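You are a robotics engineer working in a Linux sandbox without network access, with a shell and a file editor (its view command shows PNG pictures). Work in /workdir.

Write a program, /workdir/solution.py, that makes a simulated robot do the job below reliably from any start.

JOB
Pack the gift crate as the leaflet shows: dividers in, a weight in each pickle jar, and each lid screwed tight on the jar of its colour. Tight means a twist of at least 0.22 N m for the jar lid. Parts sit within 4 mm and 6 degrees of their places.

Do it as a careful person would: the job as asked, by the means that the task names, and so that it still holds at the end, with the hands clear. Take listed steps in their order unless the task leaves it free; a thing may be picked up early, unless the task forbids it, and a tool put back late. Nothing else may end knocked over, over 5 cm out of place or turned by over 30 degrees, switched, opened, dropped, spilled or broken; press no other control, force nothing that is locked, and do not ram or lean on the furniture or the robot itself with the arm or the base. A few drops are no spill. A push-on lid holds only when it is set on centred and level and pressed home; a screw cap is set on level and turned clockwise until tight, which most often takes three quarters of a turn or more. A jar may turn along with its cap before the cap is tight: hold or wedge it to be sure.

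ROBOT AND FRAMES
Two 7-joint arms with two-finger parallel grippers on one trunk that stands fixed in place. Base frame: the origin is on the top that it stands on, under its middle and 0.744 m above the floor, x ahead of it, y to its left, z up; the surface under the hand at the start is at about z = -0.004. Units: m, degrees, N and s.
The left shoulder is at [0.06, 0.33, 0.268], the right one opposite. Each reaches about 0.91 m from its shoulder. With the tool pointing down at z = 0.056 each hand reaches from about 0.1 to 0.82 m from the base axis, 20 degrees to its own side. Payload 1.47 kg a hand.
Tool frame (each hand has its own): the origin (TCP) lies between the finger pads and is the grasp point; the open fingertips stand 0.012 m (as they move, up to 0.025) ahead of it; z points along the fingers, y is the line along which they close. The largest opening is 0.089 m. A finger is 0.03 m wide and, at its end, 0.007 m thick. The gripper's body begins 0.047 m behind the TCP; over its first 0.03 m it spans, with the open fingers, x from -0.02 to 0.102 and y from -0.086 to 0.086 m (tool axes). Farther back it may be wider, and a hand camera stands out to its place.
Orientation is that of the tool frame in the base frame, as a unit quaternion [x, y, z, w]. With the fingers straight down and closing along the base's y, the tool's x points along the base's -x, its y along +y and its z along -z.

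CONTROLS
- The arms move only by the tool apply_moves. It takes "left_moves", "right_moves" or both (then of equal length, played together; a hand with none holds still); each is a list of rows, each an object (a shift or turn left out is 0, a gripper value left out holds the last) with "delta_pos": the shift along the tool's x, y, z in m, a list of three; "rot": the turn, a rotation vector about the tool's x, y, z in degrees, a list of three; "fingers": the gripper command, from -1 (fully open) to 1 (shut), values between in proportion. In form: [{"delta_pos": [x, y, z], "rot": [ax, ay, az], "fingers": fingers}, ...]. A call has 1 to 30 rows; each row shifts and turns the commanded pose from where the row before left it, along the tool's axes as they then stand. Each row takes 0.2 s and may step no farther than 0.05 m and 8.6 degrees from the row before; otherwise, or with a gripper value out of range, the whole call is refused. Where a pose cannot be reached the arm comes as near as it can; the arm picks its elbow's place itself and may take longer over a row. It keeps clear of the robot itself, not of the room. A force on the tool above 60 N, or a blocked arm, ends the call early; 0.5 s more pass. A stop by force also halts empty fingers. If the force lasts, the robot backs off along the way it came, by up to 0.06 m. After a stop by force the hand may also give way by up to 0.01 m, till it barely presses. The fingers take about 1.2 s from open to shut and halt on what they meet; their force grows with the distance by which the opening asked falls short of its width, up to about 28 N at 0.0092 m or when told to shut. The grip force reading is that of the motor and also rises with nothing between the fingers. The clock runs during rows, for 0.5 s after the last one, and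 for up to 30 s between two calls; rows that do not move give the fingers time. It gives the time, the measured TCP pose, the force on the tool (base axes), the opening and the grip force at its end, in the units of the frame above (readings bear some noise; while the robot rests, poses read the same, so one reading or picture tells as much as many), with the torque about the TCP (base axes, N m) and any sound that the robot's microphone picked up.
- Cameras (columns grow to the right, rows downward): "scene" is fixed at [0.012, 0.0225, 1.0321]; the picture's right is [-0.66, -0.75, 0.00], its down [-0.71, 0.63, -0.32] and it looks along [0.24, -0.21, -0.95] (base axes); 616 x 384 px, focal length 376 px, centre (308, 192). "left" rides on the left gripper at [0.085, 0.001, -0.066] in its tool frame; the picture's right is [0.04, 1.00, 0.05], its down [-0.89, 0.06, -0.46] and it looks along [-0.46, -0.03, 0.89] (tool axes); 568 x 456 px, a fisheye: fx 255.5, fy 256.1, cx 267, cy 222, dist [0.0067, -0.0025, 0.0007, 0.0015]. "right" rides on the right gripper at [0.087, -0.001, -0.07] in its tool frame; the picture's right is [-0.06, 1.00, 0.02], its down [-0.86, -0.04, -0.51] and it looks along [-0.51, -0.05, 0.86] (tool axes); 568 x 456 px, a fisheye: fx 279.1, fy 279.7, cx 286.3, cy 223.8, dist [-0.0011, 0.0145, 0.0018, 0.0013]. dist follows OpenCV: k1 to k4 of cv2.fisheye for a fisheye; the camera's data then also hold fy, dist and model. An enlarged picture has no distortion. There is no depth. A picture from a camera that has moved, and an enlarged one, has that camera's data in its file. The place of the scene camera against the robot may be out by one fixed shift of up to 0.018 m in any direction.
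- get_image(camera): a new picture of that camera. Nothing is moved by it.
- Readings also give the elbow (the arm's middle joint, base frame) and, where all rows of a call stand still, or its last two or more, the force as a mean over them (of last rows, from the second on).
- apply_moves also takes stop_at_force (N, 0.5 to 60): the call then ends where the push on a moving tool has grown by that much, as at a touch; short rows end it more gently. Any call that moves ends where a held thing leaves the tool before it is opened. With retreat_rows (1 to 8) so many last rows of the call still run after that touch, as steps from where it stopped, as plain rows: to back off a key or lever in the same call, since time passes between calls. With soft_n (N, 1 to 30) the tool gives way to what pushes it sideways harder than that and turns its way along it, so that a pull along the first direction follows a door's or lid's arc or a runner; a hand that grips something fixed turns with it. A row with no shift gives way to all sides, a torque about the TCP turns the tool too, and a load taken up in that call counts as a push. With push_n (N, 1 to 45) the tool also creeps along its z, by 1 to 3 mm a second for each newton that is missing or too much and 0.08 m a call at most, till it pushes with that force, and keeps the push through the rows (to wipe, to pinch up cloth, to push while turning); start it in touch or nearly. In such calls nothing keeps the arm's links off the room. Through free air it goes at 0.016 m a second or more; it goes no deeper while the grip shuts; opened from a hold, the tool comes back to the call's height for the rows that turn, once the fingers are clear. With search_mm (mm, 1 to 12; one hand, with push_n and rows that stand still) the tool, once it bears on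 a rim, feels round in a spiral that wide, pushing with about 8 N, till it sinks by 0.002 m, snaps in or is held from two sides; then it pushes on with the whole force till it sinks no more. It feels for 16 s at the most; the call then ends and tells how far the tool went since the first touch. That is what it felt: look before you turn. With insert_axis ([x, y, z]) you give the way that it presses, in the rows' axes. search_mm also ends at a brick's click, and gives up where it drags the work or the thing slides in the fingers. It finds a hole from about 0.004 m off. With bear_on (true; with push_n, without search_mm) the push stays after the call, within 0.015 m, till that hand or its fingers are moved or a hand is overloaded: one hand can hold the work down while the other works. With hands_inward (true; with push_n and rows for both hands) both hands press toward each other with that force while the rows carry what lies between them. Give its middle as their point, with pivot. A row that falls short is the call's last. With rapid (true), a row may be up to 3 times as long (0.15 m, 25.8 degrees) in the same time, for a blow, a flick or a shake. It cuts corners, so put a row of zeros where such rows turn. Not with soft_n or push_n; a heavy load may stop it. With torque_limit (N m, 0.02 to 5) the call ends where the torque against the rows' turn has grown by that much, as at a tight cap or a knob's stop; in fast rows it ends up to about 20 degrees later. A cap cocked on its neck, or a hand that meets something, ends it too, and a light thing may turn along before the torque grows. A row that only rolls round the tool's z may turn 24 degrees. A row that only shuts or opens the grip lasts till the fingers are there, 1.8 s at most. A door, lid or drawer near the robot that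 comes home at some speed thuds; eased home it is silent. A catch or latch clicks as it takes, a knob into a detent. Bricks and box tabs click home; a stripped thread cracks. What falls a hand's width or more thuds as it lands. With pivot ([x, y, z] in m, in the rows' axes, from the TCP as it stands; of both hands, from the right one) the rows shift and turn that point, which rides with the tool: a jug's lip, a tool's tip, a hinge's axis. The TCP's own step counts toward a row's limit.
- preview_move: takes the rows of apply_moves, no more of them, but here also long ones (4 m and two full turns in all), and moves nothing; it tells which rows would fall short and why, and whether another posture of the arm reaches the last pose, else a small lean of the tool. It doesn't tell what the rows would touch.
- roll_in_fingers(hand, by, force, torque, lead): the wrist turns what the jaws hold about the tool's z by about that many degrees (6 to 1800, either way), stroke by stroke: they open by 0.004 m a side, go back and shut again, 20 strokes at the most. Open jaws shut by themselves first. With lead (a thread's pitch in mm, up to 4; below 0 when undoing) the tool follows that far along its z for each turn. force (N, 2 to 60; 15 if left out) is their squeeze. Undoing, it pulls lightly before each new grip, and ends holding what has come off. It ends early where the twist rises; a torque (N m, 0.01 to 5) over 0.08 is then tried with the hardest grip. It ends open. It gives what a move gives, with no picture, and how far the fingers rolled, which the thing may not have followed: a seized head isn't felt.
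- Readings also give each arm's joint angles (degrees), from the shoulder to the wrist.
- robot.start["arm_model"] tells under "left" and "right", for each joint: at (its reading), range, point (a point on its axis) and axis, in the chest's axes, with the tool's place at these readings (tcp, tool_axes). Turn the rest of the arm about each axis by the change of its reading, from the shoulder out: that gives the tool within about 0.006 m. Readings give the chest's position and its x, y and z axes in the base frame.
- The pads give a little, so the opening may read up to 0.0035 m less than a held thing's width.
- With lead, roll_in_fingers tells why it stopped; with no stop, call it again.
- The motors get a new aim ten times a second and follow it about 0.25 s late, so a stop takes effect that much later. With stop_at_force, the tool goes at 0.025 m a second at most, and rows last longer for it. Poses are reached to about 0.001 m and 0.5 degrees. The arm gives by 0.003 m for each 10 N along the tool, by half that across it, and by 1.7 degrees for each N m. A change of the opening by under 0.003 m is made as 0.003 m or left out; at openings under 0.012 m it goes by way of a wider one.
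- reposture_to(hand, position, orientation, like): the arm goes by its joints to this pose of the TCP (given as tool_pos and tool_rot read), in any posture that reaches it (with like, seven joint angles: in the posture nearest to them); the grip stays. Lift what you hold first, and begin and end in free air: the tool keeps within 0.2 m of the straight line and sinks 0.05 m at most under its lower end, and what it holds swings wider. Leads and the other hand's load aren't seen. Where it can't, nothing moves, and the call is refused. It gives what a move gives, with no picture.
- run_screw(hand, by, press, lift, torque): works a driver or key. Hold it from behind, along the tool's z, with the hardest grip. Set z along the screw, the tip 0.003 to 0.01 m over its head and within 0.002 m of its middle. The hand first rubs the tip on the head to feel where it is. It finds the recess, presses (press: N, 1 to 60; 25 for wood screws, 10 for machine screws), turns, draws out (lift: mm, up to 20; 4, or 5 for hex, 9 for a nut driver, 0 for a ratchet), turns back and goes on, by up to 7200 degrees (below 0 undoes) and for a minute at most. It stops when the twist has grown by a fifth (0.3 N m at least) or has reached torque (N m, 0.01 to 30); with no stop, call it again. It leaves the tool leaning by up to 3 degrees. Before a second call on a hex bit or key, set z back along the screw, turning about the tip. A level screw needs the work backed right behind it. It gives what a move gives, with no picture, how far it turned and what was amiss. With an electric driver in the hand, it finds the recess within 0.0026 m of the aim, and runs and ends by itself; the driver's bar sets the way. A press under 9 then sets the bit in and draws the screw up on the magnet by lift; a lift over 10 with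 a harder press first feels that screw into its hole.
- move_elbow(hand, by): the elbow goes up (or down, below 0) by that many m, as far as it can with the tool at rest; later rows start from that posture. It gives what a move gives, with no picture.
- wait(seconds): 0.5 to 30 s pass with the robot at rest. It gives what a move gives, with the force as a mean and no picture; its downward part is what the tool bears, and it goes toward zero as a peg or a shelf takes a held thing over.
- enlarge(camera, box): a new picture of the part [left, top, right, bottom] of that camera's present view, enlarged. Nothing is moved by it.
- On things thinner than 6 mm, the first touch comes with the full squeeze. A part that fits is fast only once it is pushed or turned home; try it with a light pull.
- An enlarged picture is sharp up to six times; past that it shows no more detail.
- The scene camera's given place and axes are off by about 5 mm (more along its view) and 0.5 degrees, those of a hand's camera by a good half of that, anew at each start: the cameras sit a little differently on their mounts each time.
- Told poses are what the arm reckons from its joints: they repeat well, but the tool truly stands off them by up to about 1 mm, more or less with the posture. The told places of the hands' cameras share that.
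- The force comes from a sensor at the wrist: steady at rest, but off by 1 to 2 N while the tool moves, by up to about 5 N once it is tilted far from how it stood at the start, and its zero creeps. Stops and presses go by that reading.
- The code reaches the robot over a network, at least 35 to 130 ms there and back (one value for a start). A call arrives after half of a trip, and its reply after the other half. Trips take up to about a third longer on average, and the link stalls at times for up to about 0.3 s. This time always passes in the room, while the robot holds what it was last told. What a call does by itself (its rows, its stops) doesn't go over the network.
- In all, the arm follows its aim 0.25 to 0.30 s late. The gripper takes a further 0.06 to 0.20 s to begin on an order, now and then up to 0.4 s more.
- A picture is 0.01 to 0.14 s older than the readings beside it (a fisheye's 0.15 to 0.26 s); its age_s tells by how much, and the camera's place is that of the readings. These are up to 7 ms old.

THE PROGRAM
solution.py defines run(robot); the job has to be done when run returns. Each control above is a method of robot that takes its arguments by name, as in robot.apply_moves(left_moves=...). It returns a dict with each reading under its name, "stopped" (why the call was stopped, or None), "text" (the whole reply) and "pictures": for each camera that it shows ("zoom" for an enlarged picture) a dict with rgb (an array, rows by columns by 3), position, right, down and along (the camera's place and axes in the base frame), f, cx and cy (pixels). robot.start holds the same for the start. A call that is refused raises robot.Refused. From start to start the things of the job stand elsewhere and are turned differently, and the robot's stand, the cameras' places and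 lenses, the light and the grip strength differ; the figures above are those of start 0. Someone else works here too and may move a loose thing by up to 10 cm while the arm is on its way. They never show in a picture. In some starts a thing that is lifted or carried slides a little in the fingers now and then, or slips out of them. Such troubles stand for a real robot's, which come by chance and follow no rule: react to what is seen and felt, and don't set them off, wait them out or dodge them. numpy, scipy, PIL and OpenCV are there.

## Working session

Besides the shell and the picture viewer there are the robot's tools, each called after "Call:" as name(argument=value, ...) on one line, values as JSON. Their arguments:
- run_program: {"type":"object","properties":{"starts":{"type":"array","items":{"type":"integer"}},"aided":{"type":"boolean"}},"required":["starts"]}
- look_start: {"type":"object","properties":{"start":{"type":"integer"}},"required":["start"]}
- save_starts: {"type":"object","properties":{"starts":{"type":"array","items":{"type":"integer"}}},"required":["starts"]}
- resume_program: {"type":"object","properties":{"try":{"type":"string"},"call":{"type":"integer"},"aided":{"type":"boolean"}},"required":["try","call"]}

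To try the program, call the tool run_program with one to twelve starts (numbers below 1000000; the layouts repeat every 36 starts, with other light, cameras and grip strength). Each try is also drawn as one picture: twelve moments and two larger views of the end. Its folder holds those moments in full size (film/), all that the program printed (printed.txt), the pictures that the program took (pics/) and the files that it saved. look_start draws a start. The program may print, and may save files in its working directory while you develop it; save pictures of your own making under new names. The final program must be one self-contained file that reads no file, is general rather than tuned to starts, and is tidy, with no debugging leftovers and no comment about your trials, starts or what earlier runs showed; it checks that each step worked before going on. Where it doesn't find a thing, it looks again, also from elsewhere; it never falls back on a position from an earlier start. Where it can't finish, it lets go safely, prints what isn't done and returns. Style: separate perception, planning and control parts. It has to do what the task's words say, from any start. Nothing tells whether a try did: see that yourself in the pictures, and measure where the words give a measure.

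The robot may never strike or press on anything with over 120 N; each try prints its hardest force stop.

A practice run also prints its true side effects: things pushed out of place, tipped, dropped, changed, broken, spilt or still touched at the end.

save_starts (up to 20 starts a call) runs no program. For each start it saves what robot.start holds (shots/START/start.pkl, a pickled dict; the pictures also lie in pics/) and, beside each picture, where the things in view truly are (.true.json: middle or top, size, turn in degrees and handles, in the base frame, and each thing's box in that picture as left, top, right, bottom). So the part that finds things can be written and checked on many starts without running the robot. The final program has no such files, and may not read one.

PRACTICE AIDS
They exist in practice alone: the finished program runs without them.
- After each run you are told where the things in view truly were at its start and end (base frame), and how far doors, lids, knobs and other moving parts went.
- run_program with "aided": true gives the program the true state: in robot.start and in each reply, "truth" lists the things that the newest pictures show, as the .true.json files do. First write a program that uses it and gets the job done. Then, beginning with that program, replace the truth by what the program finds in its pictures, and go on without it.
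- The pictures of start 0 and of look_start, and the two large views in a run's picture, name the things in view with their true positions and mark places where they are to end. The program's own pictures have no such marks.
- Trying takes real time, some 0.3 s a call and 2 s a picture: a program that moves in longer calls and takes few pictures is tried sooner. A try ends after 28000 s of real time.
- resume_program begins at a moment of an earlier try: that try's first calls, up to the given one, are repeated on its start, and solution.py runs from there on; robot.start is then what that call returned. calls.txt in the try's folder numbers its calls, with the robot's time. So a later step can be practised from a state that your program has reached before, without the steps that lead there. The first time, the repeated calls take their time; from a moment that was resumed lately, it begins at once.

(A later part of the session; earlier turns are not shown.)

```bash
cd /workdir; cat dev/src/g_job.py
```

```text
# ======================================================================== control: the job's steps

ROUND_NUDGES = [Pose()] + [Pose(radius * toward(way + 30 * ring)) for ring, radius in enumerate((1.2, 2.1, 2.8))
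                           for way in (0, 180, 60, 240, 120, 300)]
SIDE_NUDGES = [0, 0.5, -0.5, 0, 1, -1, 0.3, -0.3, 1.5, -1.5, 0.8, -0.8, 2.1, -2.1, 2.8, -2.8]
DIVIDER_SLANT = 10.0
STROKE = range(12, -13, -3)   # the turns of the hand at which a finger stays in the gap between two lids
LID_PLAY = 3.6                # how far the fingers open in that gap
RUNNING, FIRM, TIGHT = 0.075, 0.28, 0.36   # twists in N m; 0.22 is asked for


class Packer(Workplace):
    """Takes the parts and puts them in their places."""

    def __init__(self, robot):
        super().__init__(robot)
        self.todo = None         # the steps that are left
        self.first_seen = None   # the fit of the held part just after it was taken

    def view_held(self):
        part = self.arm.load
        return self.arm.look_at(part.pose(part.shape.edges[:, 0]), 35)

    def grasp(self, part, grasp):
        """Takes a part off the ground."""
        arm = self.arm
        self.travel(grasp.hand.at_height(max(self.ground + 140, grasp.hand.p[2] + 40)))
        arm.set_opening(grasp.opening)
        for rise, stride in ((30, 5), (0, 2.5)):
            view = arm.look_closely(part.pose((0, 0, -part.shape.height / 3)), 1.2 * max(part.shape.half) + 15)
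            fit = fit_thing([view], part, [1, 1, 1, 0.5, 0, 0], (2, 1), self.screens)
            log("still there", fit.pose.p - part.pose.p, fit.score, true(part.shape.name, part.pose.p))  # DEV
            if fit.score < 0.45 or flat_distance(fit.pose.p, part.pose.p) > 2.5:
                raise Trouble(f"the {part} is no longer where it was seen")
            if not arm.creep(grasp.hand.shifted(UP * rise), stride):
                raise Trouble(f"the hand met something on its way to the {part}")
        x, _, z, yaw, *tilt = (arm.pose.inverse() * part.pose).numbers()
        arm.set_opening(0)
        log("shut", arm.opening - grasp.width, x, z)  # DEV
        if not -min(4.5, grasp.width / 2) < arm.opening - grasp.width < 2.5:
            arm.set_opening(grasp.opening)
            raise Trouble(f"the fingers did not shut on the {part}")
        self.loose.remove(part)
        arm.held = part.at(Pose.of(x, 0, z, yaw if part.shape.period else 0, *tilt))
        self.first_seen = fit_held(self.view_held(), arm.held)
        log("held", self.first_seen.values, self.first_seen.score, arm.pose, true(part.shape.name, part.pose.p))  # DEV
        arm.go(arm.aim.shifted(UP * 25), 6)

    def take(self, step):
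        part = self.find(step.name, step.colour)
        log("found", part, part.pose, true(step.name, part.pose.p))  # DEV
        grasp = plan_grasp(self.arm.shoulder, part, self.obstacles(part), self.failed[self.arm])
        self.failed[self.arm].append(grasp.hand if grasp else self.arm.pose)
        if not grasp:
            raise Trouble(f"there is no way to take the {part}")
        log("grasp", grasp.cost, part.pose.inverse() * grasp.hand, grasp.opening - grasp.width)  # DEV
        self.grasp(part, grasp)
        self.failed[self.arm].pop()

    def base_of(self, step):
        """The crate or the jar that takes a step's part."""
        return next((part for part in self.packed if (part.shape.name, part.colour) == ("jar", step.jar)), self.crate)

    def seat_of(self, step):
        return self.base_of(step).pose * step.seat

    def bring_over(self, step):
        """Carries the held part over its place and measures both anew; gives the pose in which it is to end."""
        arm, base = self.arm, self.base_of(step)
        if step.jar and arm.held.pose.tilt > 5:
            raise Trouble(f"the {arm.held} has to be taken straight from above")
        yaw = plan_turn(arm.shoulder, arm.held, arm.opening, self.seat_of(step), self.obstacles())
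        if yaw is None:
            raise Trouble(f"the arm cannot bring the {arm.held} to its place")
        seat = step.seat * Pose.of(0, 0, 0, yaw)
        hover = self.crate.pose.inverse() * base.pose * seat * arm.held.pose.inverse()
        views = self.view_crate(hover.at_height(max(135, 88 + arm.held.shape.height)))
        if step.jar:
            fit = fit_thing(views, base, [1.5, 1.5, 0.7, 2, 0, 0], (2.5, 1.2, 0.7), lambda view: self.screens(view, base))
            log("jar", fit.values[:4], fit.values[:4] - base.pose.numbers()[:4], fit.support, true("jar", base.pose.p))  # DEV
            if fit.score < 0.3:
                raise Trouble(f"the {base} does not show in its cell")
            base.pose = Pose(fit.pose.p, base.pose.R)
        slide = slide_since(self.first_seen, self.view_held(), arm.held)
        log("slid" if slide.any() else "steady", arm.held, slide, arm.pose, true(arm.held.shape.name, arm.pose.p))  # DEV
        arm.held.pose = arm.held.pose.shifted(slide)
        return base.pose * seat

    def feel_in(self, frame, start, goal, nudges, stride=1.3):
        """Brings the held part from a start to a goal, both given in a frame.

        Where it catches, the hand backs off and tries with the frame nudged. Gives the frame in which it went in.
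        """
        arm, first = self.arm, 0
        grip = arm.held.pose.inverse()
        arm.creep(frame * start * grip, 4)
        for nudge in nudges:
            way = path(arm.shoulder, frame * nudge * start * grip, frame * nudge * goal * grip, stride)
            if nudge is not nudges[0]:
                arm.move(way[first], 2)
            if arm.creep(way[-1], stride, 3.5):
                log("in", arm.held, nudge, (frame * goal).inverse() * arm.load.pose)  # DEV
                return frame * nudge
            log("caught", arm.held, nudge, (frame * goal).inverse() * arm.load.pose)  # DEV
            first = np.argmin([abs(hand.p[2] - 2 * stride - arm.pose.p[2]) for hand in way[:-2]])
            arm.move(way[first], 2)
        raise Trouble(f"the {arm.held} does not go into its place")

    def lower_onto(self, seat, force):
        """Lowers the held part until its seat bears it."""
        arm = self.arm
        hand = seat * arm.held.pose.inverse()
        if arm.aim.p[2] < hand.p[2] + 12 or arm.creep(hand.shifted(UP * 10), 2.5):
            arm.creep(hand.shifted(-UP * 8), force=4)
        arm.press_down(force)
        log("seated", seat.inverse() * arm.load.pose)  # DEV
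        if arm.load.pose.p[2] > seat.p[2] + 10:
            raise Trouble(f"the {arm.held} stops short of its seat")

    def release(self):
        """Opens the fingers a little and draws them off; gives the part as it then stands."""
        part, self.arm.held = self.arm.load, None
        self.loose.append(part)
        self.arm.draw_off(self.arm.opening + LET_GO)
        return part

    def locate(self, part, step):
        """Looks for a part on its seat; gives its pose if it sits there, or None."""
        base = self.base_of(step)
        hover = self.crate.pose.inverse() * Pose.of(*self.seat_of(step).p, self.arm.pose.yaw)
        for height in (135, 160):
            views = self.view_crate(hover.at_height(height))
            seat = self.seat_of(step)
            fit = fit_thing(views, part.at(seat), [2, 2, 2, 2 * bool(part.shape.period), 2, 2], (3, 1.5, 0.8),
                            lambda view: self.screens(view, base if step.jar else None))
            miss = seat.inverse() * fit.pose
            log("confirm", part, miss, fit.support, true(part.shape.name, seat.p))  # DEV
            if fit.score > 0.5 and np.hypot(*miss.p[:2]) < 4 and abs(miss.p[2]) < 5 and miss.tilt < 6:
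                return Pose(fit.pose.p, seat.R)
        return None

    def tick_off(self, step, part):
        self.todo.remove(step)
        self.packed.append(part)

    def confirm(self, part, step):
        """Ticks a step off if a loose part shows on its seat, and tells whether it does."""
        pose = self.locate(part, step)
        if pose:
            self.loose.remove(part)
            self.tick_off(step, part.at(pose))
        return bool(pose)

    def set_down(self):
        """Stands the held part on a free spot of the board."""
        arm = self.arm
        goal = plan_rest(arm.shoulder, arm.held, arm.opening, self.bench, self.obstacles())
        self.travel(goal.shifted(UP * 40))
        arm.creep(goal.shifted(UP * 10), 3)
        arm.creep(goal.shifted(-UP * 5))
        arm.press_down(3)
        self.release()

    def put_divider(self, seat):
        """One end goes into its slot first; then the divider is swung level about that end."""
        held = self.arm.held
        length = 2 * held.shape.half[0]
        end = -np.copysign(1, held.pose.inverse().p[0])
        depth = length / 2 * np.sin(np.radians(DIVIDER_SLANT))
        hinge = seat * Pose((end * length / 2, 0, -DIVIDER_RISE))
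        level = Pose((-end * length / 2, 0, held.shape.height - depth))
        slanted = Pose(R=turn([0, end * DIVIDER_SLANT, 0])) * level
        hinge = self.feel_in(hinge, slanted.shifted(UP * (depth + 8)), slanted,
                             [Pose((0, aside, 0)) for aside in SIDE_NUDGES])
        hinge = self.feel_in(hinge * Pose((end, 0, 0)), slanted, level,
                             [Pose.of(0, 0, 0, np.degrees(aside / length)) for aside in SIDE_NUDGES], 0.9)
        self.lower_onto((hinge * level).at_height(seat.p[2]), 8)

    def put_jar(self, seat):
        self.lower_onto(self.feel_in(seat, Pose(UP * 55), Pose(UP * 28), ROUND_NUDGES), 5)

    def put_weight(self, seat):
        """The fingers do not fit into the neck, so they let go with their tips just over the rim."""
        arm = self.arm
        rise = 2.5 - WEIGHT_RISE + fingertip_lead(arm.opening) + arm.held.pose.p[2]
        self.feel_in(seat, Pose(UP * (arm.held.shape.height + 8)), Pose(UP * rise), ROUND_NUDGES)

    def put_lid(self, seat):
        on_thread = seat.shifted(UP * LID_TRAVEL)
        self.lower_onto(self.feel_in(on_thread, Pose(UP * 13), Pose(UP * 3), ROUND_NUDGES), 5)

    def turn_tight(self, hand, width):
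        """Turns a lid in short strokes while it runs freely, and in small steps once its seal bites.

        The square jar wedges in its cell, and the push keeps the crate from turning along.
        Tells whether the lid got tight.
        """
        arm = self.arm
        idle, free, twists = arm.reading("wrist_torque")[2], True, [0]
        for stroke in range(40):
            arm.regrip(hand * Pose.of(0, 0, 0, STROKE[0]), width + LID_PLAY)
            if abs(arm.opening - width) > 2:
                return False
            if free:
                free = not arm.twist(hand, STROKE, 8, torque_limit=0.25) and arm.reading("wrist_torque")[2] - idle < RUNNING
                log("screw", stroke, free, arm.reading("wrist_torque")[2] - idle, arm.reading("wrist_force"), hand.inverse() * arm.pose)  # DEV
                continue
            for yaw in range(10, -11, -2):
                arm.twist(hand, (yaw + 1, yaw, yaw), 10 + 30 * twists[-1])
                twists.append(arm.reading("wrist_torque")[2] - idle)
                if twists[-1] > TIGHT or min(twists[-5:]) > FIRM:
                    log("tight", stroke, (100 * np.array(twists)).round().astype(int).tolist(), arm.reading("wrist_force"))  # DEV
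                    return True
                if yaw <= 4 and twists[-1] < RUNNING:
                    free = True
                    break
            if min(twists[-35:]) > 2 * RUNNING:
                break
        return False

    def screw_down(self, step):
        """Screws the held lid tight. Where that is cut short, it measures the lid anew and goes on."""
        arm = self.arm
        lid, arm.held, width = arm.load, None, arm.opening
        square = arm.aim.yaw - self.crate.pose.yaw
        rim = np.median([part.pose.p[2] for part in self.packed if part.shape.name == "jar"])
        arm.set_opening(width + LID_PLAY)
        for attempt in range(4):
            with suppress(Trouble):
                hand = Pose.of(*lid.pose.p[:2], rim - 1.5 + fingertip_lead(width), self.crate.pose.yaw + square)
                if attempt:
                    self.travel(hand.shifted(UP * 25))
                tight = arm.creep(hand, force=10) and self.turn_tight(hand, width)
                arm.draw_off(width + LID_PLAY)
                seen = self.locate(lid, step)
                log("screwed", tight, seen and seen.p[2] - rim)  # DEV
                lid = lid.at(seen or lid.pose)
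                if tight and seen and seen.p[2] < rim + LID_RISE + 2.8:
                    return self.tick_off(step, lid)
        raise Stuck(f"the {lid} did not get tight")

    def recover(self, part):
        """Looks for a part that slipped out of the fingers; it may have fallen into a place that is meant for it."""
        self.loose.append(part)
        near = [step for step in self.todo if (step.name, step.colour) == (part.shape.name, part.colour)
                and step.name != "lid" and flat_distance(part.pose.p, self.seat_of(step).p) < 30]
        if not any(self.confirm(part, step) for step in near):
            self.verify(part)

    def place(self, step):
        """One try at a step."""
        put = {"jar": self.put_jar, "weight": self.put_weight, "lid": self.put_lid}.get(step.name, self.put_divider)
        try:
            if self.arm.held:
                self.set_down()
            self.take(step)
            put(self.bring_over(step))
        except Slipped as slip:
            log("SLIP", slip, slip.part.pose)  # DEV
            self.recover(slip.part)
        else:
            if step.name == "lid":
                self.screw_down(step)
            else:
                self.confirm(self.release(), step)
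        if step in self.todo:
            raise Trouble(f"the {step} does not sit in its place")

    def prepare(self):
        """Finds the crate, reads the leaflet and looks for the parts."""
        for arm in self.all_arms:
            self.park(arm)
        self.calibrate(*self.find_crate(LOOKOUTS, self.all_arms))
        self.todo = plan_steps(self.read_leaflet(), self.scale)
        self.survey()

    def work(self):
        while self.todo:
            self.failed = {arm: [] for arm in self.all_arms}
            persist(8, self.place, self.todo[0])

    def withdraw(self):
        """Stands down what is still held and clears the hands."""
        if self.arm and self.arm.held:
            self.set_down()
        self.use(None)


def run(robot):
    packer = Packer(robot)
    try:
        persist(3, packer.prepare)
        packer.work()
        print("The crate is packed and all lids are tight.")
    except (Trouble, Stuck, robot.Refused) as reason:
        print(f"Gave up: {reason}. Not done: {', '.join(map(str, packer.todo or ['all steps']))}.")
    try:
        persist(3, packer.withdraw)
    except (Trouble, robot.Refused) as reason:
        print(f"The hands are not clear: {reason}.")
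```

```bash
cd /workdir; cat dev/src/a_head.py dev/src/b_view.py dev/src/c1_fit.py
```

```text
"""Packs the pickle gift crate as its leaflet shows.

Lengths are in millimetres and angles in degrees; only class Arm and class View deal in metres.
The file runs from shared geometry through perception, planning and control to the job's steps.
"""
import itertools
from contextlib import suppress
from dataclasses import dataclass

import cv2
import numpy as np
from scipy.ndimage import gaussian_filter1d, maximum_filter
from scipy.optimize import least_squares, linear_sum_assignment
from scipy.spatial.transform import Rotation


class Stuck(Exception):
    """The job cannot be finished."""


class Trouble(Exception):
    """Something did not work out, and may be tried again."""


class Slipped(Trouble):
    """A part fell out of the fingers."""

    def __init__(self, part):
        super().__init__(f"the {part} slipped out of the fingers")
        self.part = part


def persist(tries, action, *arguments):
    """Repeats an action until it ends without trouble."""
    for _ in range(tries - 1):
        with suppress(Trouble):
            return action(*arguments)
    return action(*arguments)


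# ======================================================================== geometry

UP = np.array([0.0, 0.0, 1.0])


def turn(rotvec):
    return Rotation.from_rotvec(rotvec, degrees=True).as_matrix()


def turn_of(matrix):
    return Rotation.from_matrix(matrix).as_rotvec(degrees=True)


def wrap(angle, period=360.0):
    return (angle + period / 2) % period - period / 2


def unit(vector):
    return vector / np.maximum(np.linalg.norm(vector, axis=-1, keepdims=True), 1e-9)


def bearing(vector):
    return np.degrees(np.arctan2(vector[1], vector[0]))


def toward(angle):
    return np.array([np.cos(np.radians(angle)), np.sin(np.radians(angle)), 0.0])


def flat_distance(a, b):
    return np.hypot(a[0] - b[0], a[1] - b[1])


class Pose:
    """A place p and axes R. Calling it maps points from its own frame to the outer one."""

    def __init__(self, p=(0, 0, 0), R=None):
        self.p = np.array(p, float)
        self.R = np.eye(3) if R is None else R

    @staticmethod
    def of(x, y, z, yaw=0.0, tilt_x=0.0, tilt_y=0.0):
        """Turned about the vertical, then tilted about a level axis."""
        return Pose((x, y, z), turn([tilt_x, tilt_y, 0]) @ turn([0, 0, yaw]))

    def numbers(self):
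        """The arguments of Pose.of that give this pose."""
        tilt = unit(np.cross(UP, self.R[:, 2])) * self.tilt
        return np.r_[self.p, bearing(turn(-tilt) @ self.R[:, 0]), tilt[:2]]

    @property
    def tilt(self):
        return np.degrees(np.arccos(np.clip(self.R[2, 2], -1, 1)))

    @property
    def yaw(self):
        return self.numbers()[3]

    def __call__(self, points):
        return np.asarray(points, float) @ self.R.T + self.p

    def __mul__(self, other):
        return Pose(self(other.p), self.R @ other.R)

    def inverse(self):
        return Pose(-self.p @ self.R, self.R.T)

    def shifted(self, by):
        return Pose(self.p + by, self.R)

    def at_height(self, z):
        return Pose((self.p[0], self.p[1], z), self.R)


# A hand's pose has its origin at the TCP, x toward the camera and z up the wrist.
HAND_TO_TOOL = np.diag([1.0, -1.0, -1.0])
WIDEST_OPENING = 89.0


def fingertip_lead(opening):
    """How far the fingertips stand beyond the TCP; they swing on links 55 mm long."""
    return np.sqrt(55.0 ** 2 - (opening / 2 - 9.0) ** 2) - 30.0


# ======================================================================== perception: pictures

class View:
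    """A picture with its camera's pose; mount corrects the told pose, hand is the hand's pose."""

    def __init__(self, picture, mount, hand, opening=WIDEST_OPENING):
        axes = np.array([picture["right"], picture["down"], picture["along"]]).T
        told = Pose(np.array(picture["position"]) * 1000, Rotation.from_matrix(axes).as_matrix())
        self.camera = told * mount
        self.hand, self.opening = hand, opening
        self.rgb = np.asarray(picture["rgb"], np.float32)
        self.tones = cv2.GaussianBlur(np.log(self.rgb + 25), (0, 0), 0.8)
        self.size = np.array(self.rgb.shape[1::-1])
        self.focal = np.array([picture["f"], picture.get("fy", picture["f"])])
        self.centre = np.array([picture["cx"], picture["cy"]]) - 0.5
        self.fisheye = picture["dist"] if picture.get("model") == "fisheye" else None

    def project(self, points):
        rays = (np.asarray(points, float) - self.camera.p) @ self.camera.R
        if self.fisheye is None:
            stretch = 1 / np.maximum(rays[..., 2], 1.0)
        else:
            aside = np.maximum(np.hypot(rays[..., 0], rays[..., 1]), 1e-9)
            angle = np.arctan2(aside, rays[..., 2])
            stretch = angle * np.polyval([*self.fisheye[::-1], 1], angle ** 2) / aside
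        return rays[..., :2] * stretch[..., None] * self.focal + self.centre

    def contains(self, pixels, margin=3):
        return ((pixels > margin) & (pixels < self.size - 1 - margin)).all(-1)

    def shows(self, points):
        """Whether points lie in the picture and on the free side of the fingers."""
        rays = unit(points - self.camera.p)
        in_hand = rays @ self.hand.R
        return (self.contains(self.project(points)) & (rays @ self.camera.R[:, 2] > 0.55)
                & (in_hand[..., 0] > 0.74 * in_hand[..., 2]))

    def colours_at(self, points):
        return sample(self.rgb, self.project(points))


def sample(image, pixels):
    grid = np.clip(pixels, -1e4, 1e4).astype(np.float32).reshape(-1, pixels.shape[-2], 2)
    values = cv2.remap(image, grid, None, cv2.INTER_LINEAR, borderMode=cv2.BORDER_REPLICATE)
    return values.reshape(*pixels.shape[:-1], *image.shape[2:])


def likeness(colours, hue):
    """The saturation of colours that have about this hue, and 0 for all others."""
    hsv = cv2.cvtColor(colours.reshape(1, -1, 3), cv2.COLOR_RGB2HSV).reshape(colours.shape)
    tolerance = 20 if hue < 60 else 50
    return hsv[..., 1] * np.exp(-(wrap(hsv[..., 0] - hue) / tolerance) ** 2)


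def line(start, end, count, inset=0.1):
    """Part of an outline: pairs of a point on an edge and one a little farther along it."""
    start, end = np.array(start, float), np.array(end, float)
    points = start + (end - start) * np.linspace(inset, 1 - inset, count)[:, None]
    return np.stack([points, points + 0.1 * unit(end - start)], 1)


def circle(radius, z=0.0, count=48):
    angles = np.arange(count)[:, None] * 2 * np.pi / count + [0, 0.005]
    return np.stack([radius * np.cos(angles), radius * np.sin(angles), z + 0 * angles], -1)


def rectangle(half_x, half_y, z=0.0, count=16, inset=0.05):
    corners = [(half_x, half_y, z), (-half_x, half_y, z), (-half_x, -half_y, z), (half_x, -half_y, z)]
    return np.concatenate([line(corners[i - 1], corners[i], count, inset) for i in range(4)])


# ======================================================================== perception: edges and outlines

class Plan:
    """A level grid of points, onto which pictures are mapped as if seen from straight above."""

    def __init__(self, frame, half_x, half_y, step):
        self.frame, self.step = frame, step
        xs, ys = (np.arange(-int(half / step), int(half / step) + 1) * step for half in (half_x, half_y))
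        self.points = frame(np.stack([*np.meshgrid(xs, ys), np.zeros((len(ys), len(xs)))], -1))

    def edges(self, view, faint=0.02):
        """Edge directions as complex numbers of doubled angle, of size 1 at a clear edge."""
        pixels = view.project(self.points)
        shrink = self.step * view.focal[0] / abs(view.camera.p[2] - self.frame.p[2])
        tones = cv2.GaussianBlur(view.tones, (0, 0), 0.4 * shrink) if shrink > 1.5 else view.tones
        tones = cv2.GaussianBlur(sample(tones, pixels), (0, 0), 0.6)
        slope = (cv2.Sobel(tones, -1, 1, 0) + 1j * cv2.Sobel(tones, -1, 0, 1)) / 8
        doubled = (slope ** 2).sum(-1)
        return doubled / (abs(doubled) + faint ** 2) * view.shows(self.points)

    def tint(self, view, hue):
        return likeness(view.colours_at(self.points), hue)

    def blend(self, views, layer_of):
        """A layer made from several views; at each point those from straight above count most."""
        weights = [unit(view.camera.p - self.points)[..., 2] ** 8 * view.shows(self.points) for view in views]
        return sum(weight * layer_of(view) for weight, view in zip(weights, views)) / (sum(weights) + 0.02)

    def mean(self, layer, points, factors=1.0):
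        """The mean of a layer under a pattern of points (in the grid's axes) when set on each grid point."""
        cells = np.round(points[:, :2] / self.step).astype(int)
        half = abs(cells).max()
        kernel = np.zeros((2 * half + 1, 2 * half + 1), np.float32)
        np.add.at(kernel, (cells[:, 1] + half, cells[:, 0] + half), factors / len(cells))
        return cv2.filter2D(layer.astype(np.float32), -1, kernel, borderType=cv2.BORDER_CONSTANT)

    def match(self, edges, outline):
        """How well an outline lies along the edges when set on each grid point."""
        across = -(unit(outline[:, 1, :2] - outline[:, 0, :2]) @ [1, 1j]) ** 2
        return sum(self.mean(part(edges), outline[:, 0], part(across)) for part in (np.real, np.imag))

    def best(self, scores):
        index = np.unravel_index(np.argmax(scores), scores.shape)
        return scores[index], self.points[index]


@dataclass
class Edges:
    """For each point of an outline, the picture's edge nearest to it."""
    pixels: np.ndarray
    normals: np.ndarray   # scaled so that they turn pixels into millimetres
    weights: np.ndarray   # 1 at a clear edge
    inside: np.ndarray

    def gaps(self, view, outline):
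        return ((view.project(outline[:, 0]) - self.pixels) * self.normals).sum(1)


def nearest_edges(view, outline, reach):
    pixels = view.project(outline)
    along = unit(pixels[:, 1] - pixels[:, 0])
    normals = along[:, ::-1] * [-1, 1]
    per_mm = view.focal[0] / max(np.median((outline[:, 0] - view.camera.p) @ view.camera.R[:, 2]), 40)
    span = max(reach * per_mm, 2.0)
    step = max(0.5, span / 24)
    offsets = np.arange(-int(span / step) - 2, int(span / step) + 3) * step
    track = pixels[:, :1] + normals[:, None] * offsets[:, None]
    profile = np.mean([sample(view.tones, track + aside * along[:, None]) for aside in (-3, -1.5, 0, 1.5, 3)], 0)
    slope = np.linalg.norm(gaussian_filter1d(profile, 1.0, axis=1, order=1, mode="nearest"), axis=2) / step ** 0.5
    crest = (slope[:, 1:-1] >= slope[:, 2:]) & (slope[:, 1:-1] >= slope[:, :-2])
    rating = crest * np.sqrt(slope[:, 1:-1]) * np.exp(-(offsets[1:-1] / span) ** 2)
    rows, best = np.arange(len(outline)), np.argmax(rating, 1) + 1
    before, top, after = slope[rows, best - 1], slope[rows, best], slope[rows, best + 1]
    offset = offsets[best] + step * np.clip(0.5 * (before - after) / (before - 2 * top + after - 1e-9), -1, 1)
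    inside = view.contains(pixels[:, 0])
    weights = inside * crest.any(1) * np.clip(top / 0.02 - 0.25, 0, 1)
    return Edges(pixels[:, 0] + normals * offset[:, None], normals / per_mm, weights, inside)


@dataclass
class Fit:
    values: np.ndarray
    support: np.ndarray   # for each view, the share of the outline that lies on edges

    @property
    def pose(self):
        return Pose.of(*self.values[:6])

    @property
    def score(self):
        return self.support.mean()


def fit_outline(views, outline_of, guess, spread, reaches, shown=None, tolerance=0.6):
    """Fits the values of a model to the edges in some views.

    outline_of(values, view) is the model. spread tells how far each value may be from its guess
    (0 fixes it); reaches are the distances at which edges are sought, round by round;
    shown may tell for each view which of the outline's points are not hidden.
    """
    guess, spread = np.array(guess, float), np.array(spread, float)
    free = np.diag(spread)[spread > 0]
    change = np.zeros(len(free))

    def edges_within(reach):
        values, found = guess + change @ free, []
        for view in views:
            edges = nearest_edges(view, outline_of(values, view), reach)
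            if shown:
                edges.inside &= shown[view]
                edges.weights *= edges.inside
            found.append(edges)
        return found

    def misfit(trial, found, noise):
        values = guess + trial @ free
        gaps = np.concatenate([e.gaps(v, outline_of(values, v)) for v, e in zip(views, found)]) / noise
        weights = np.concatenate([e.weights for e in found])
        return np.r_[0.5 * weights * gaps / np.sqrt(1 + gaps ** 2 / 4), trial]

    for reach in reaches:
        change = least_squares(misfit, change, args=(edges_within(reach), reach / 4), method="lm",
                               ftol=1e-3, max_nfev=8 * (len(change) + 1)).x
    values = guess + change @ free
    support = [(e.weights * (abs(e.gaps(v, outline_of(values, v))) < tolerance)).sum() / max(e.inside.sum(), 20)
               for v, e in zip(views, edges_within(3 * tolerance))]
    return Fit(values, np.array(support))
```

```bash
cd /workdir; cat dev/src/c3_parts.py
```

```text
# ======================================================================== perception: the loose parts

CRATE_HEIGHT = 44.5
HUES = {"red": 5.0, "yellow": 48.0, "green": 122.0, "purple": 275.0}


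def facing(outline, direction):
    """Adds to an outline the direction from whose side each of its points shows."""
    return np.concatenate([outline, np.broadcast_to(direction, outline[:, 0].shape)[:, None]], 1)


def around(outline, yaws):
    return np.concatenate([outline @ turn([0, 0, yaw]).T for yaw in yaws])


def foot_ring(radius, z):
    ring = circle(radius, z)
    return facing(ring, unit(ring[:, 0] * [1, 1, 0]))


@dataclass(eq=False)
class Shape:
    """A kind of thing. Its frame has the origin in the middle of its top."""
    name: str
    half: tuple                 # of its footprint, along x and y
    rounding: float             # of the footprint's corners
    height: float
    period: float = 0           # the turn after which it looks the same; 0 if it is round
    marker: np.ndarray = None   # a level outline by which it is spotted
    edges: np.ndarray = None    # all its edges, as facing() gives them
    paint: list = None          # patches that bear its colour, in the same form
    hue: float = None           # of a plate, which is spotted as a bar of that colour


@dataclass(eq=False)
class Thing:
    shape: Shape
    pose: Pose
    colour: str = ""

    def __str__(self):
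        return f"{self.colour} {self.shape.name}".strip()

    def at(self, pose):
        return Thing(self.shape, pose, self.colour)

    def distance(self, points):
        """How far points lie outside the thing's bulk; below 0 inside."""
        own, shape = self.pose.inverse()(points), self.shape
        corner = abs(own[..., :2]) - shape.half + shape.rounding
        aside = np.linalg.norm(np.maximum(corner, 0), axis=-1) + np.minimum(corner.max(-1), 0) - shape.rounding
        return np.maximum(aside, abs(own[..., 2] + shape.height / 2) - shape.height / 2)

    def shown(self, marks, view, screens):
        """Which of its marks face a view's camera and are hidden neither by the fingers nor by the screens."""
        shown = (unit(self.pose.inverse()(view.camera.p) - marks[:, 0]) * marks[:, 2]).sum(1) > 0.12
        rays = np.linspace(self.pose(marks[:, 0]), view.camera.p, 60)[1:]
        for screen in [*screens, *fingers(view.hand, view.opening)]:
            shown &= screen.distance(rays).min(0) > 1
        return shown


def overlap(part, other, margin=5):
    """Whether the middle of a part would be where another thing stands."""
    middle = part.pose.at_height(min(part.pose.p[2], other.pose.p[2] - 1))
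    return other.distance(middle(np.outer(np.linspace(-0.4, 0.4, 9), (part.shape.half[0], 0, 0)))).min() < margin


def fingers(hand, opening):
    shape = Shape("finger", (16, 5.5), 0, 50 + fingertip_lead(opening))
    return [Thing(shape, hand * Pose((0, side * (opening / 2 + 6.5), 50))) for side in (1, -1)]


def crate_shape(scale):
    rim = CRATE_OUTLINE * scale
    return Shape("crate", CRATE_HALF * scale, 0, CRATE_HEIGHT, 180, rim, facing(rim, UP))


def jar_shape(scale, height=82.5):
    def label_frame(half, top, bottom):
        frame = rectangle((bottom - top) * height / 2, half * scale, 23.2 * scale, count=8, inset=0.1)
        return frame[..., ::-1] - UP * (top + bottom) * height / 2

    def across_label(depth, half):
        return line((23.2 * scale, -half * scale, -depth * height), (23.2 * scale, half * scale, -depth * height), 8)

    rim = np.concatenate([circle(18.6 * scale), circle(16.5 * scale)])
    label = facing(np.concatenate([label_frame(14.1, 0.30, 0.605), label_frame(12.6, 0.38, 0.53)]), (1, 0, 0))
    side = np.concatenate([label, facing(across_label(0.30, 14.1), UP)])
    paint = facing(np.concatenate([across_label(depth, 14) for depth in np.linspace(0.32, 0.58, 12)]), (1, 0, 0))
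    quarters = (0, 90, 180, 270)
    return Shape("jar", (23 * scale, 23 * scale), 5, height, 90, rim,
                 np.concatenate([facing(rim, UP), around(side, quarters)]), [around(paint, [yaw]) for yaw in quarters])


def lid_shape(scale, height=14.5):
    radius = 21.4 * scale
    top = circle(radius, -0.5, 72)
    paint = np.concatenate([circle(share * radius, 0, 12) for share in (0.3, 0.6, 0.85)])
    return Shape("lid", (radius, radius), radius, height, 0, top,
                 np.concatenate([facing(top, UP), foot_ring(radius, -height)]), [facing(paint, UP)])


def weight_shape(scale, height=19.5):
    radius = 14.4 * scale
    disc, knob = circle(radius, 3.5 - height, 72), circle(6.4 * scale, -1.5, 24)
    paint = np.concatenate([circle(0.2 * radius, 0, 12), circle(0.75 * radius, 5 - height, 12)])
    return Shape("weight", (radius, radius), radius, height, 0, disc,
                 facing(np.concatenate([disc, knob]), UP), [facing(paint, UP)])


def divider_shape(name, hue, length, thickness, height=46.5):
    x, y = length / 2, thickness / 2
    top = around(np.concatenate([line((-x, y, 0), (x, y, 0), 30, 0.02), line((x, -y, 0), (x, y, 0), 4, 0.35)]), (0, 180))
    face = np.concatenate([line((end, y, 0), (end, y, -height), 8) for end in (x, -x)]
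                          + [line((-x, y, -height), (x, y, -height), 16)])
    paint = line((-x, 0, 0), (x, 0, 0), 60, 0.01)
    return Shape(name, (x, y), 0, height, 180, top,
                 np.concatenate([facing(top, UP), around(facing(face, (0, 1, 0)), (0, 180))]), [facing(paint, UP)], hue)


def make_shapes(scale):
    shapes = [jar_shape(scale), lid_shape(scale), weight_shape(scale),
              divider_shape("long divider", 22, 117.8 * scale, 3.6 * scale),
              divider_shape("short divider", 122, 106.7 * scale, 3.6 * scale)]
    return {shape.name: shape for shape in shapes}


def spot(views, shape, area, half, step, rises=(0,)):
    """Likely poses of a shape whose top is about level with the middle of an area, the likeliest first."""
    yaws = np.arange(0, shape.period, 90 * step / max(shape.half)) if shape.hue else [0]
    best = None
    for rise in rises:
        plan = Plan(area.shifted(UP * (rise + shape.marker[0, 0, 2])), *half, step)
        edges = plan.blend(views, plan.edges)
        tint = shape.hue and plan.blend(views, lambda view: plan.tint(view, shape.hue))
        for yaw in yaws:
            scores = plan.match(edges, around(shape.marker, [yaw]))
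            if shape.hue:
                bar, *flanks = (plan.mean(tint, around(shape.paint[0][:, 0] + (0, y, 0), [yaw])) for y in (0, 10, -10))
                scores *= 2 * np.maximum(2 * bar - sum(flanks), 0)
            layer = np.dstack(np.broadcast_arrays(scores, rise, yaw))
            best = layer if best is None else np.where(layer[..., :1] > best[..., :1], layer, best)
    peaks = (best[..., 0] == maximum_filter(best[..., 0], int(20 / step))) & (best[..., 0] > 0.25)
    found = sorted(zip(best[peaks].tolist(), plan.points[peaks].tolist()), reverse=True)
    return [(score, Pose.of(x, y, area.p[2] + rise, area.yaw + yaw)) for (score, rise, yaw), (x, y, _) in found]


def fit_thing(views, thing, spread, reaches, screens):
    """Fits a thing's pose, and with it a stretch of its height; screens(view) lists what may hide it."""
    shown = {view: thing.shown(thing.shape.edges, view, screens(view)) for view in views}

    def outline_of(values, view):
        return Pose.of(*values[:6])(thing.shape.edges[:, :2] * [1, 1, values[6]])

    return fit_outline(views, outline_of, np.r_[thing.pose.numbers(), 1], np.r_[spread, 0.02], reaches, shown)


def label_paint(colours):
    """The colour of a label's frame, judged against the label's white."""
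    white = np.percentile(colours, 90, axis=0) + 1
    chroma = np.ptp(colours / white, axis=1)
    return np.median(colours[chroma >= np.percentile(chroma, 70)], 0) / white * white.mean()


def paint_of(views, thing):
    """The hue and saturation of a thing's paint."""
    total = np.ones(3)
    for view, patch in itertools.product(views, thing.shape.paint):
        colours = view.colours_at(thing.pose(patch[:, 0]))[thing.shown(patch, view, ())]
        if len(colours) > len(patch) / 3:
            total += label_paint(colours) if thing.shape.name == "jar" else np.median(colours, 0)
    return cv2.cvtColor(np.float32([[total]]), cv2.COLOR_RGB2HSV)[0, 0, :2]


def colour_name(hue):
    return min(HUES, key=lambda name: abs(wrap(hue - HUES[name])))


def best_fit(views, things, spread, reaches, screens):
    return max((fit_thing(views, thing, spread, reaches, screens) for thing in things), key=lambda fit: fit.score)


def recognise(views, shape, place, screens):
    """The part that close views show near a place, or None. The first view is from above."""
    reach = max(shape.half) + 35
    rises = (0,) if shape.hue else (-12, -6, 0, 6)
    rough = [pose for _, pose in spot(views[:1], shape, Pose(place), (reach, reach), 1.2, rises)[:2]]
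    if not rough:
        return None
    level = [5, 5, 1 if shape.hue else 10, 5 * bool(shape.period), 0, 0]
    if shape.hue:
        starts = [pose.at_height(place[2]) * Pose((x, y, 0)) for pose in rough for x in (-3, 3) for y in (-3, 0, 3)]
    elif shape.period:
        starts = [pose.at_height(place[2]) * Pose.of(0, 0, 0, yaw) for pose in rough for yaw in range(0, 90, 10)]
    else:
        starts = [pose.at_height(place[2] + rise) for pose in rough for rise in rises]
    fit = best_fit(views, [Thing(shape, pose) for pose in starts], level, (5, 2.5, 1.2), screens)
    fit = fit_thing(views, Thing(shape, fit.pose), level, (3, 1.5, 0.8), screens)
    if not shape.period:
        starts = [Pose.of(*rough[0].p[:2], place[2] - 6, 0, *(tilt * toward(way))[:2])
                  for tilt in (15, 35) for way in range(0, 360, 60)]
        offset = shape.marker[0, 0] * UP
        things = [Thing(shape, pose.shifted(offset) * Pose(-offset)) for pose in starts]
        tilted = best_fit(views, things, [5, 5, 10, 0, 20, 20], (7, 4, 2, 1), screens)
        if tilted.score > fit.score + 0.08 and tilted.pose.tilt > 5:
            fit = tilted
    hue, saturation = paint_of(views, Thing(shape, fit.pose))
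    log("recognise", shape.name, fit.values, fit.support, hue, saturation)  # DEV
    suits = saturation < 0.4 if shape.name == "weight" else saturation > 0.15
    if shape.hue:
        suits &= abs(wrap(hue - shape.hue)) < 45
    if fit.score < (0.72 if shape.hue else 0.6) or fit.support.min() < 0.4 or not suits:
        return None
    return Thing(shape, fit.pose, colour_name(hue) if shape.name in ("jar", "lid") else "")


def fit_held(view, held, play=1.0):
    """Fits a part's pose in the hand's frame; play is how far it may have slid along the pads."""
    shown = {view: held.at(view.hand * held.pose).shown(held.shape.edges, view, ())}
    spread = [play, 0.5, play, bool(held.shape.period), 0.5, 1]

    def outline_of(values, _):
        return (view.hand * Pose.of(*values[:6]))(held.shape.edges[:, :2])

    return fit_outline([view], outline_of, held.pose.numbers(), spread, (2.5, 1.2, 0.7), shown)


def slide_since(before, view, held):
    """How far a held part has slid since an earlier fit, where a view shows that clearly."""
    if fit_held(view, held.at(before.pose), 0.3).score < before.score - 0.28:
        fit = max((fit_held(view, held.at(before.pose.shifted((x, 0, z))), 2.5)
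                   for x, z in itertools.product((-4, 0, 4), (-7, -3, 0, 3, 7))), key=lambda fit: fit.score)
        if fit.score > before.score - 0.12:
            return (fit.pose.p - before.pose.p) * [1, 0, 1]
    return np.zeros(3)


def track_crate(views, crate, scale, screens):
    """Fits the crate where it was, and where it may have been pushed to."""
    _, pushed, _ = spot_crate(views[0], crate.pose.p, 130, crate.pose.yaw + np.arange(-15, 16, 1.5), [scale], 1.2)
    return best_fit(views, [crate, crate.at(pushed)], [3, 3, 1, 2, 0, 0], (2.5, 1.2, 0.7), screens)
```

```bash
cd /workdir; cat dev/src/d1_reach.py dev/src/d2_grasp.py dev/src/d3_steps.py dev/src/e_control.py
```

```text
# ======================================================================== planning

WRIST_HEIGHT, WRIST_OFFSET = 247.0, 76.0   # the wrist's centre: above the TCP and beside the hand's axis
WRIST_RANGE = (152.0, 630.0)               # its distance from the shoulder, folded and stretched
ROLL_RANGE = 140.0                         # the hand's roll either way, well inside the joint's limit


def roll_of(shoulder, hand):
    """The hand's turn from the attitude in which its camera points away from the shoulder."""
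    return wrap(hand.yaw - bearing(hand.p - shoulder))


def in_reach(shoulder, hand):
    outward = hand((0, 0, WRIST_HEIGHT)) - shoulder
    axis = hand.R[:, 2]
    span = np.linalg.norm(outward - WRIST_OFFSET * unit(outward - axis * (outward @ axis)))
    return WRIST_RANGE[0] < span < WRIST_RANGE[1] and abs(roll_of(shoulder, hand)) <= ROLL_RANGE


def path(shoulder, start, goal, stride):
    """Poses from start to goal, swinging round the shoulder and never rolling through the wrist's limit."""
    def polar(hand):
        _, _, z, _, tilt_x, tilt_y = hand.numbers()
        return np.array([flat_distance(hand.p, shoulder), bearing(hand.p - shoulder), z,
                         roll_of(shoulder, hand), tilt_x, tilt_y])

    first, change = polar(start), polar(goal) - polar(start)
    length = np.linalg.norm([change[0], np.radians(change[1]) * (first[0] + max(change[0], 0)), change[2]])
    angle = np.linalg.norm([change[1] + change[3], change[4], change[5]])
    count = int(max(length / stride, angle / 7.5)) + 1
    steps = np.r_[0.3, 0.7, np.ones(count - 2), 0.7, 0.3] if count > 2 else np.ones(count)
    poses = []
    for share in np.cumsum(steps) / count:
        radius, out, z, roll, tilt_x, tilt_y = first + share * change
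        x, y, _ = shoulder + radius * toward(out)
        poses.append(Pose.of(x, y, z, out + roll, tilt_x, tilt_y))
    return poses


def vantage(shoulder, lens, target, height, aside, yaw):
    """A hand's pose with the camera that high above a target and that far beside it, or as near as it gets."""
    outward = toward(bearing(target - shoulder))
    changes = itertools.product(range(-240, 241, 20), range(-180, 180, 15))
    for shift, roll in sorted(changes, key=lambda change: abs(change[0]) + abs(change[1]) / 8):
        hand = Pose.of(*(target + UP * height + shift * outward), yaw + roll) * Pose((aside, 0, 0) - lens.p)
        x, y, _ = (hand.inverse()(target) - lens.p) / height
        if (-0.75 < x < 0.05 and abs(y) < 0.6 and flat_distance(hand.p, shoulder) > 215
                and in_reach(shoulder, hand)):
            return hand
    return None


def hand_points(opening):
    """Points on the hand's outside: fingers, their ribs, the knuckles and the body with the camera."""
    def block(xs, ys, zs):
        return [(x, side * y, z) for x, y, z, side in itertools.product(xs, ys, zs, (1, -1))]

    pad, tip = opening / 2, -fingertip_lead(opening)
    return np.array(block(np.linspace(-16, 16, 5), (pad, pad + 6.5), (tip, tip + 10, tip + 25))
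                    + block((-8, 0, 8), [pad + 10.5], (tip + 7, tip + 25))
                    + block((-20, 0, 20), (pad + 10, pad + 25), (17, 32))
                    + block(np.linspace(-35, 102, 7), np.linspace(0, max(pad + 42, 62), 4), (47, 100)))


def clearance(hand, points, obstacles):
    points = hand(points)
    return min(obstacle.distance(points).min() for obstacle in obstacles)


@dataclass
class Grip:
    """The ways in which a kind of part may be taken; the first of each list is liked best."""
    share: float     # of the footprint's width, at the place that is gripped
    depths: tuple    # of the fingertips below its top
    room: float      # the depth at which a fingertip would meet its shoulder or the ground
    offsets: tuple   # of the fingers from its middle, along their width
    leans: tuple     # of the hand against its axis


LET_GO = 5.0   # how far the fingers open to let go
LEANS = (0, 10, -10, 20, -20, 30, -30)
GRIPS = {"long divider": Grip(1.0, (20, 14, 8), 40, (0, 15, -15, 30, -30), (0,)),
         "short divider": Grip(1.0, (20, 14, 8), 40, (26, -26, 33, -33), (0,)),
         "jar": Grip(0.81, (15,), 18, (0,), LEANS),
         "weight": Grip(0.445, (6,), 12, (0, 9, -9), LEANS),
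         "lid": Grip(1.0, (8,), 13, (0,), LEANS)}


@dataclass
class Grasp:
    cost: float
    hand: Pose
    width: float
    opening: float


def plan_grasp(shoulder, part, obstacles, failed):
    """The best way for one arm to take a part, unlike the hand's poses that failed; or None."""
    grip = GRIPS[part.shape.name]
    width = 2 * part.shape.half[1] * grip.share
    outlines = {margin: hand_points(width + 2 * margin) for margin in (6, 3.5)}
    grasps = []
    for yaw, lean, depth, offset in itertools.product(range(0, 360, 180 if part.shape.hue else 15),
                                                      grip.leans, grip.depths, grip.offsets):
        sunk = min(depth, grip.room - 16 * abs(np.sin(np.radians(lean))))
        hand = (part.pose * Pose.of(0, 0, -sunk, yaw) * Pose((offset, 0, 0), turn([0, lean, 0]))
                * Pose(UP * fingertip_lead(width)))
        if not all(in_reach(shoulder, hand.shifted(UP * rise)) for rise in (0, 100)):
            continue
        liking = (abs(lean) + hand.tilt / 5 + abs(roll_of(shoulder, hand)) / 30 + (grip.depths[0] - depth) / 2
                  + abs(offset) / (10 if part.shape.hue else 1) + 5 * (offset > 0)
                  + 8 * sum(abs(wrap(hand.yaw - other.yaw)) < 50 for other in failed))
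        for margin, points in outlines.items():
            gap = clearance(hand, points, obstacles)
            if gap > 1:
                grasps.append(Grasp(liking - margin + 30 / min(gap, 10), hand, width, width + 2 * margin))
    return min(grasps, key=lambda grasp: grasp.cost, default=None)


def plan_turn(shoulder, held, opening, seat, obstacles):
    """Which of the equally good turns about a seat's axis suits the arm best, or None."""
    points, turns = hand_points(opening + LET_GO), []
    for yaw in range(0, 360, held.shape.period or 90):
        hand = seat * Pose.of(0, 0, 0, yaw) * held.pose.inverse()
        if all(in_reach(shoulder, hand.shifted(UP * rise)) for rise in (0, 100)):
            turns.append((abs(roll_of(shoulder, hand)) / 30 - 4 * min(clearance(hand, points, obstacles), 5), yaw))
    return min(turns)[1] if turns else None


def plan_rest(shoulder, held, opening, bench, obstacles):
    """The hand's pose that stands the held part upright on the freest spot beside the crate."""
    standing = [thing for thing in obstacles if thing.shape.marker is not None]
    spots = [bench * Pose((x, side * y, held.shape.height))
             for x, y, side in itertools.product((-70, -35, 0, 35, 70, 105), (150, 190, 230, 270), (1, -1))]

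    def room(spot):
        return min(thing.distance(spot.at_height(thing.pose.p[2]).p) for thing in standing) - flat_distance(spot.p, shoulder) / 20

    for spot in sorted(spots, key=room, reverse=True):
        yaw = plan_turn(shoulder, held, opening, spot, obstacles)
        nearest = min(flat_distance(spot.p, shoulder * (1, side, 1)) for side in (1, -1))
        if yaw is not None and nearest > 270 and flat_distance(spot.p, shoulder) < 620:
            return spot * Pose.of(0, 0, 0, yaw) * held.pose.inverse()
    raise Trouble(f"there is no place to stand the {held}")


CELL_OFFSET = 25.9                   # of a cell's middle from the crate's, at unit scale
DIVIDER_RISE, JAR_RISE = 5.7, 44.0   # of their tops over the crate's rim
WEIGHT_RISE, LID_RISE = -1.0, 4.5    # of their tops over the jar's rim
LID_TRAVEL = 3.5                     # from where a lid meets the thread to where it is tight


@dataclass(eq=False)
class Step:
    name: str      # of the part
    colour: str    # of the part, where that matters
    jar: str       # the colour of the jar that takes the part; "" where the crate takes it
    seat: Pose     # in the frame of what takes it

    def __str__(self):
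        return f"{self.colour} {self.name}".strip() + (f" for the {self.jar} jar" if self.jar else "")


def plan_steps(cells, scale):
    """The leaflet's steps; cells gives the jars' colours in their order, each with its cell."""
    steps = [Step("long divider", "", "", Pose.of(0, 0, DIVIDER_RISE, 90)),
             Step("short divider", "", "", Pose.of(0, 0, DIVIDER_RISE, 0))]
    steps += [Step("jar", colour, "", Pose.of(*np.multiply(cell, CELL_OFFSET * scale), JAR_RISE))
              for colour, cell in cells.items()]
    steps += [Step("weight", "", colour, Pose(UP * WEIGHT_RISE)) for colour in cells]
    return steps + [Step("lid", colour, colour, Pose(UP * LID_RISE)) for colour in cells]


# ======================================================================== control: the arms

GIVE = np.array([0.2, 0.2, 0.3])   # of an arm, in mm for each newton


def finger_row(opening):
    return {"fingers": float(np.clip(1 - 2 * opening / WIDEST_OPENING, -1, 1))}


class Arm:
    """One arm with its gripper and camera."""

    def __init__(self, robot, side):
        self.robot, self.side = robot, side
        self.reply = robot.start
        joint = np.array(robot.start["arm_model"][side]["point"][0])
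        self.shoulder = (np.array(robot.start["chest position"]) + joint) * 1000
        self.sign = 1 if side == "left" else -1
        self.aim = self.pose
        self.mount = Pose()
        self.flex = -GIVE * UP   # how far to aim beyond the hand for each newton of a push straight down
        self.held = None   # the thing in the fingers, with its pose in the hand's frame
        self.frame = View(robot.start["pictures"][side], Pose(), Pose())   # the camera's field, in the hand's frame
        self.lens = self.frame.camera = self.pose.inverse() * self.frame.camera

    def reading(self, name):
        return np.array(self.reply[f"{self.side}_{name}"], float)

    @property
    def pose(self):
        axes = Rotation.from_quat(self.reading("tool_rot")).as_matrix()
        return Pose(self.reading("tool_pos") * 1000, axes @ HAND_TO_TOOL)

    @property
    def opening(self):
        return float(self.reading("opening")) * 1000

    @property
    def load(self):
        """The held thing where it now is."""
        return self.held.at(self.pose * self.held.pose)

    def play(self, rows, **options):
        """Runs rows and tells why they stopped early, or None."""
        for first in range(0, len(rows), 30):
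            self.reply = self.robot.apply_moves(**{f"{self.side}_moves": rows[first:first + 30]}, **options)
            if self.reply["stopped"]:
                break
        if self.held and ("left the tool" in str(self.reply["stopped"]) or self.opening < 1.5):
            part, self.held, self.aim = self.load, None, self.pose
            raise Slipped(part)
        return self.reply["stopped"]

    def rows_through(self, poses):
        rows = []
        for before, after in zip([self.aim] + poses, poses):
            step = before.inverse() * after
            rows.append({"delta_pos": (HAND_TO_TOOL @ step.p / 1000).tolist(),
                         "rot": (HAND_TO_TOOL @ turn_of(step.R)).tolist()})
        return rows

    def move(self, goal, stride=35.0, **options):
        """Goes to a pose and tells why it stopped early, or None."""
        return self.follow(path(self.shoulder, self.aim, goal, stride), **options)

    def follow(self, poses, **options):
        return self.settle(poses[-1], self.play(self.rows_through(poses), **options))

    def settle(self, goal, stopped):
        """Notes what the motors now aim at, after a move to a goal; tells why it was not reached, or None."""
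        miss = goal.inverse() * self.pose
        if stopped or np.linalg.norm(miss.p) > 3 or np.linalg.norm(turn_of(miss.R)) > 2:
            self.aim = self.pose
            return stopped or "fell short"
        self.aim = goal * Pose(miss.p * 0.6, turn(turn_of(miss.R) * 0.3))
        return None

    def go(self, goal, stride=35.0):
        stopped = self.move(goal, stride)
        if stopped == "fell short":
            stopped = self.move(goal, min(stride, 10))
        if stopped:
            raise Trouble(f"the {self.side} arm did not get to {np.round(goal.p)}: {stopped}")

    def creep(self, goal, stride=1.3, force=5.0):
        """Goes slowly to a pose; tells whether it got there without meeting anything."""
        poses = path(self.shoulder, self.aim, goal, stride)
        return not any(self.follow(poses[first:first + 12], stop_at_force=force) for first in range(0, len(poses), 12))

    def strain(self, poses, **options):
        """Aims at poses that something keeps the hand from; tells why it stopped early, or None."""
        stopped = self.play(self.rows_through(poses), **options)
        self.aim = self.pose if stopped else poses[-1]
        return stopped

    def press_down(self, force):
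        """Sinks until what is below bears about that force, then eases off."""
        for _ in range(10):
            missing = force - self.reading("wrist_force")[2]
            if missing < force / 4:
                break
            self.strain([self.aim.shifted(-UP * np.clip(GIVE[2] * missing, 1, 2.5))] * 2)
        self.ease_off()

    def ease_off(self):
        self.strain([self.aim.at_height(self.pose.p[2])])

    def twist(self, hand, yaws, push, **options):
        """Turns the hand from a pose through some yaws while it pushes straight down on what it grips.

        The arm flexes sideways under a push, so the force that is felt corrects the way in which it aims.
        """
        stopped = self.strain([hand.shifted(self.flex * push) * Pose.of(0, 0, 0, yaw) for yaw in yaws], **options)
        if not stopped:
            self.flex = np.clip(self.flex + 0.7 * GIVE * (self.reading("wrist_force") / push - UP), -2 * GIVE, 2 * GIVE)
        return stopped

    def regrip(self, goal, opening):
        """Eases off, opens the fingers, turns the hand to a pose and shuts them again."""
        eased = Pose(goal.p, self.pose.R)
        first, *rows = self.rows_through([eased] + path(self.shoulder, eased, goal, 5))
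        self.settle(goal, self.play([first, {}, finger_row(opening), *rows, {}, finger_row(0)]))

    def unwind(self):
        """Rolls the hand back from near its joint's limit."""
        roll = self.sign * self.reading("joint angles")[6]
        if abs(roll) > 100:
            self.follow([self.aim * Pose.of(0, 0, 0, -np.sign(roll) * yaw) for yaw in range(8, 81, 8)])

    def straighten(self):
        """Brings a drifted elbow back into the arm's upright plane; for use in free air."""
        joints = self.reading("joint angles")
        if abs(joints[2]) < 40:
            return
        out = bearing(self.pose.p - self.shoulder)
        joints[[0, 2, 4, 6]] = -self.sign * out, 0, 0, self.sign * wrap(self.pose.yaw - out)
        try:
            self.reply = self.robot.reposture_to(hand=self.side, position=self.reading("tool_pos").tolist(),
                                                 orientation=self.reading("tool_rot").tolist(), like=joints.tolist())
        except self.robot.Refused:
            return
        self.aim = self.pose

    def set_opening(self, opening):
        self.play([finger_row(opening)] * 3)

    def draw_off(self, opening):
        """Eases off, opens the fingers and lifts them clear."""
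        self.strain([self.pose])
        self.set_opening(opening)
        self.go(self.aim.shifted(UP * 25), 5)

    def rest(self):
        self.reply = self.robot.wait(seconds=0.5)

    def look(self):
        self.rest()
        return View(self.robot.get_image(camera=self.side)["pictures"][self.side], self.mount, self.pose, self.opening)

    def look_closely(self, centre, radius):
        """An enlarged picture of a ball about a point."""
        ring = Pose(centre, self.pose.R)(circle(radius)[:, 0])
        return self.look_at(np.r_[ring + UP * radius / 4, ring - UP * radius / 4])

    def look_at(self, points, margin=0):
        """An enlarged picture of some points."""
        self.rest()
        pixels = self.frame.project(self.pose.inverse()(points))
        low = np.clip(pixels.min(0) - margin, 0, self.frame.size - 60)
        high = np.clip(pixels.max(0) + margin, low + 60, self.frame.size)
        reply = self.robot.enlarge(camera=self.side, box=[int(v) for v in (*low, *high)])
        return View(reply["pictures"]["zoom"], self.mount, self.pose, self.opening)
```

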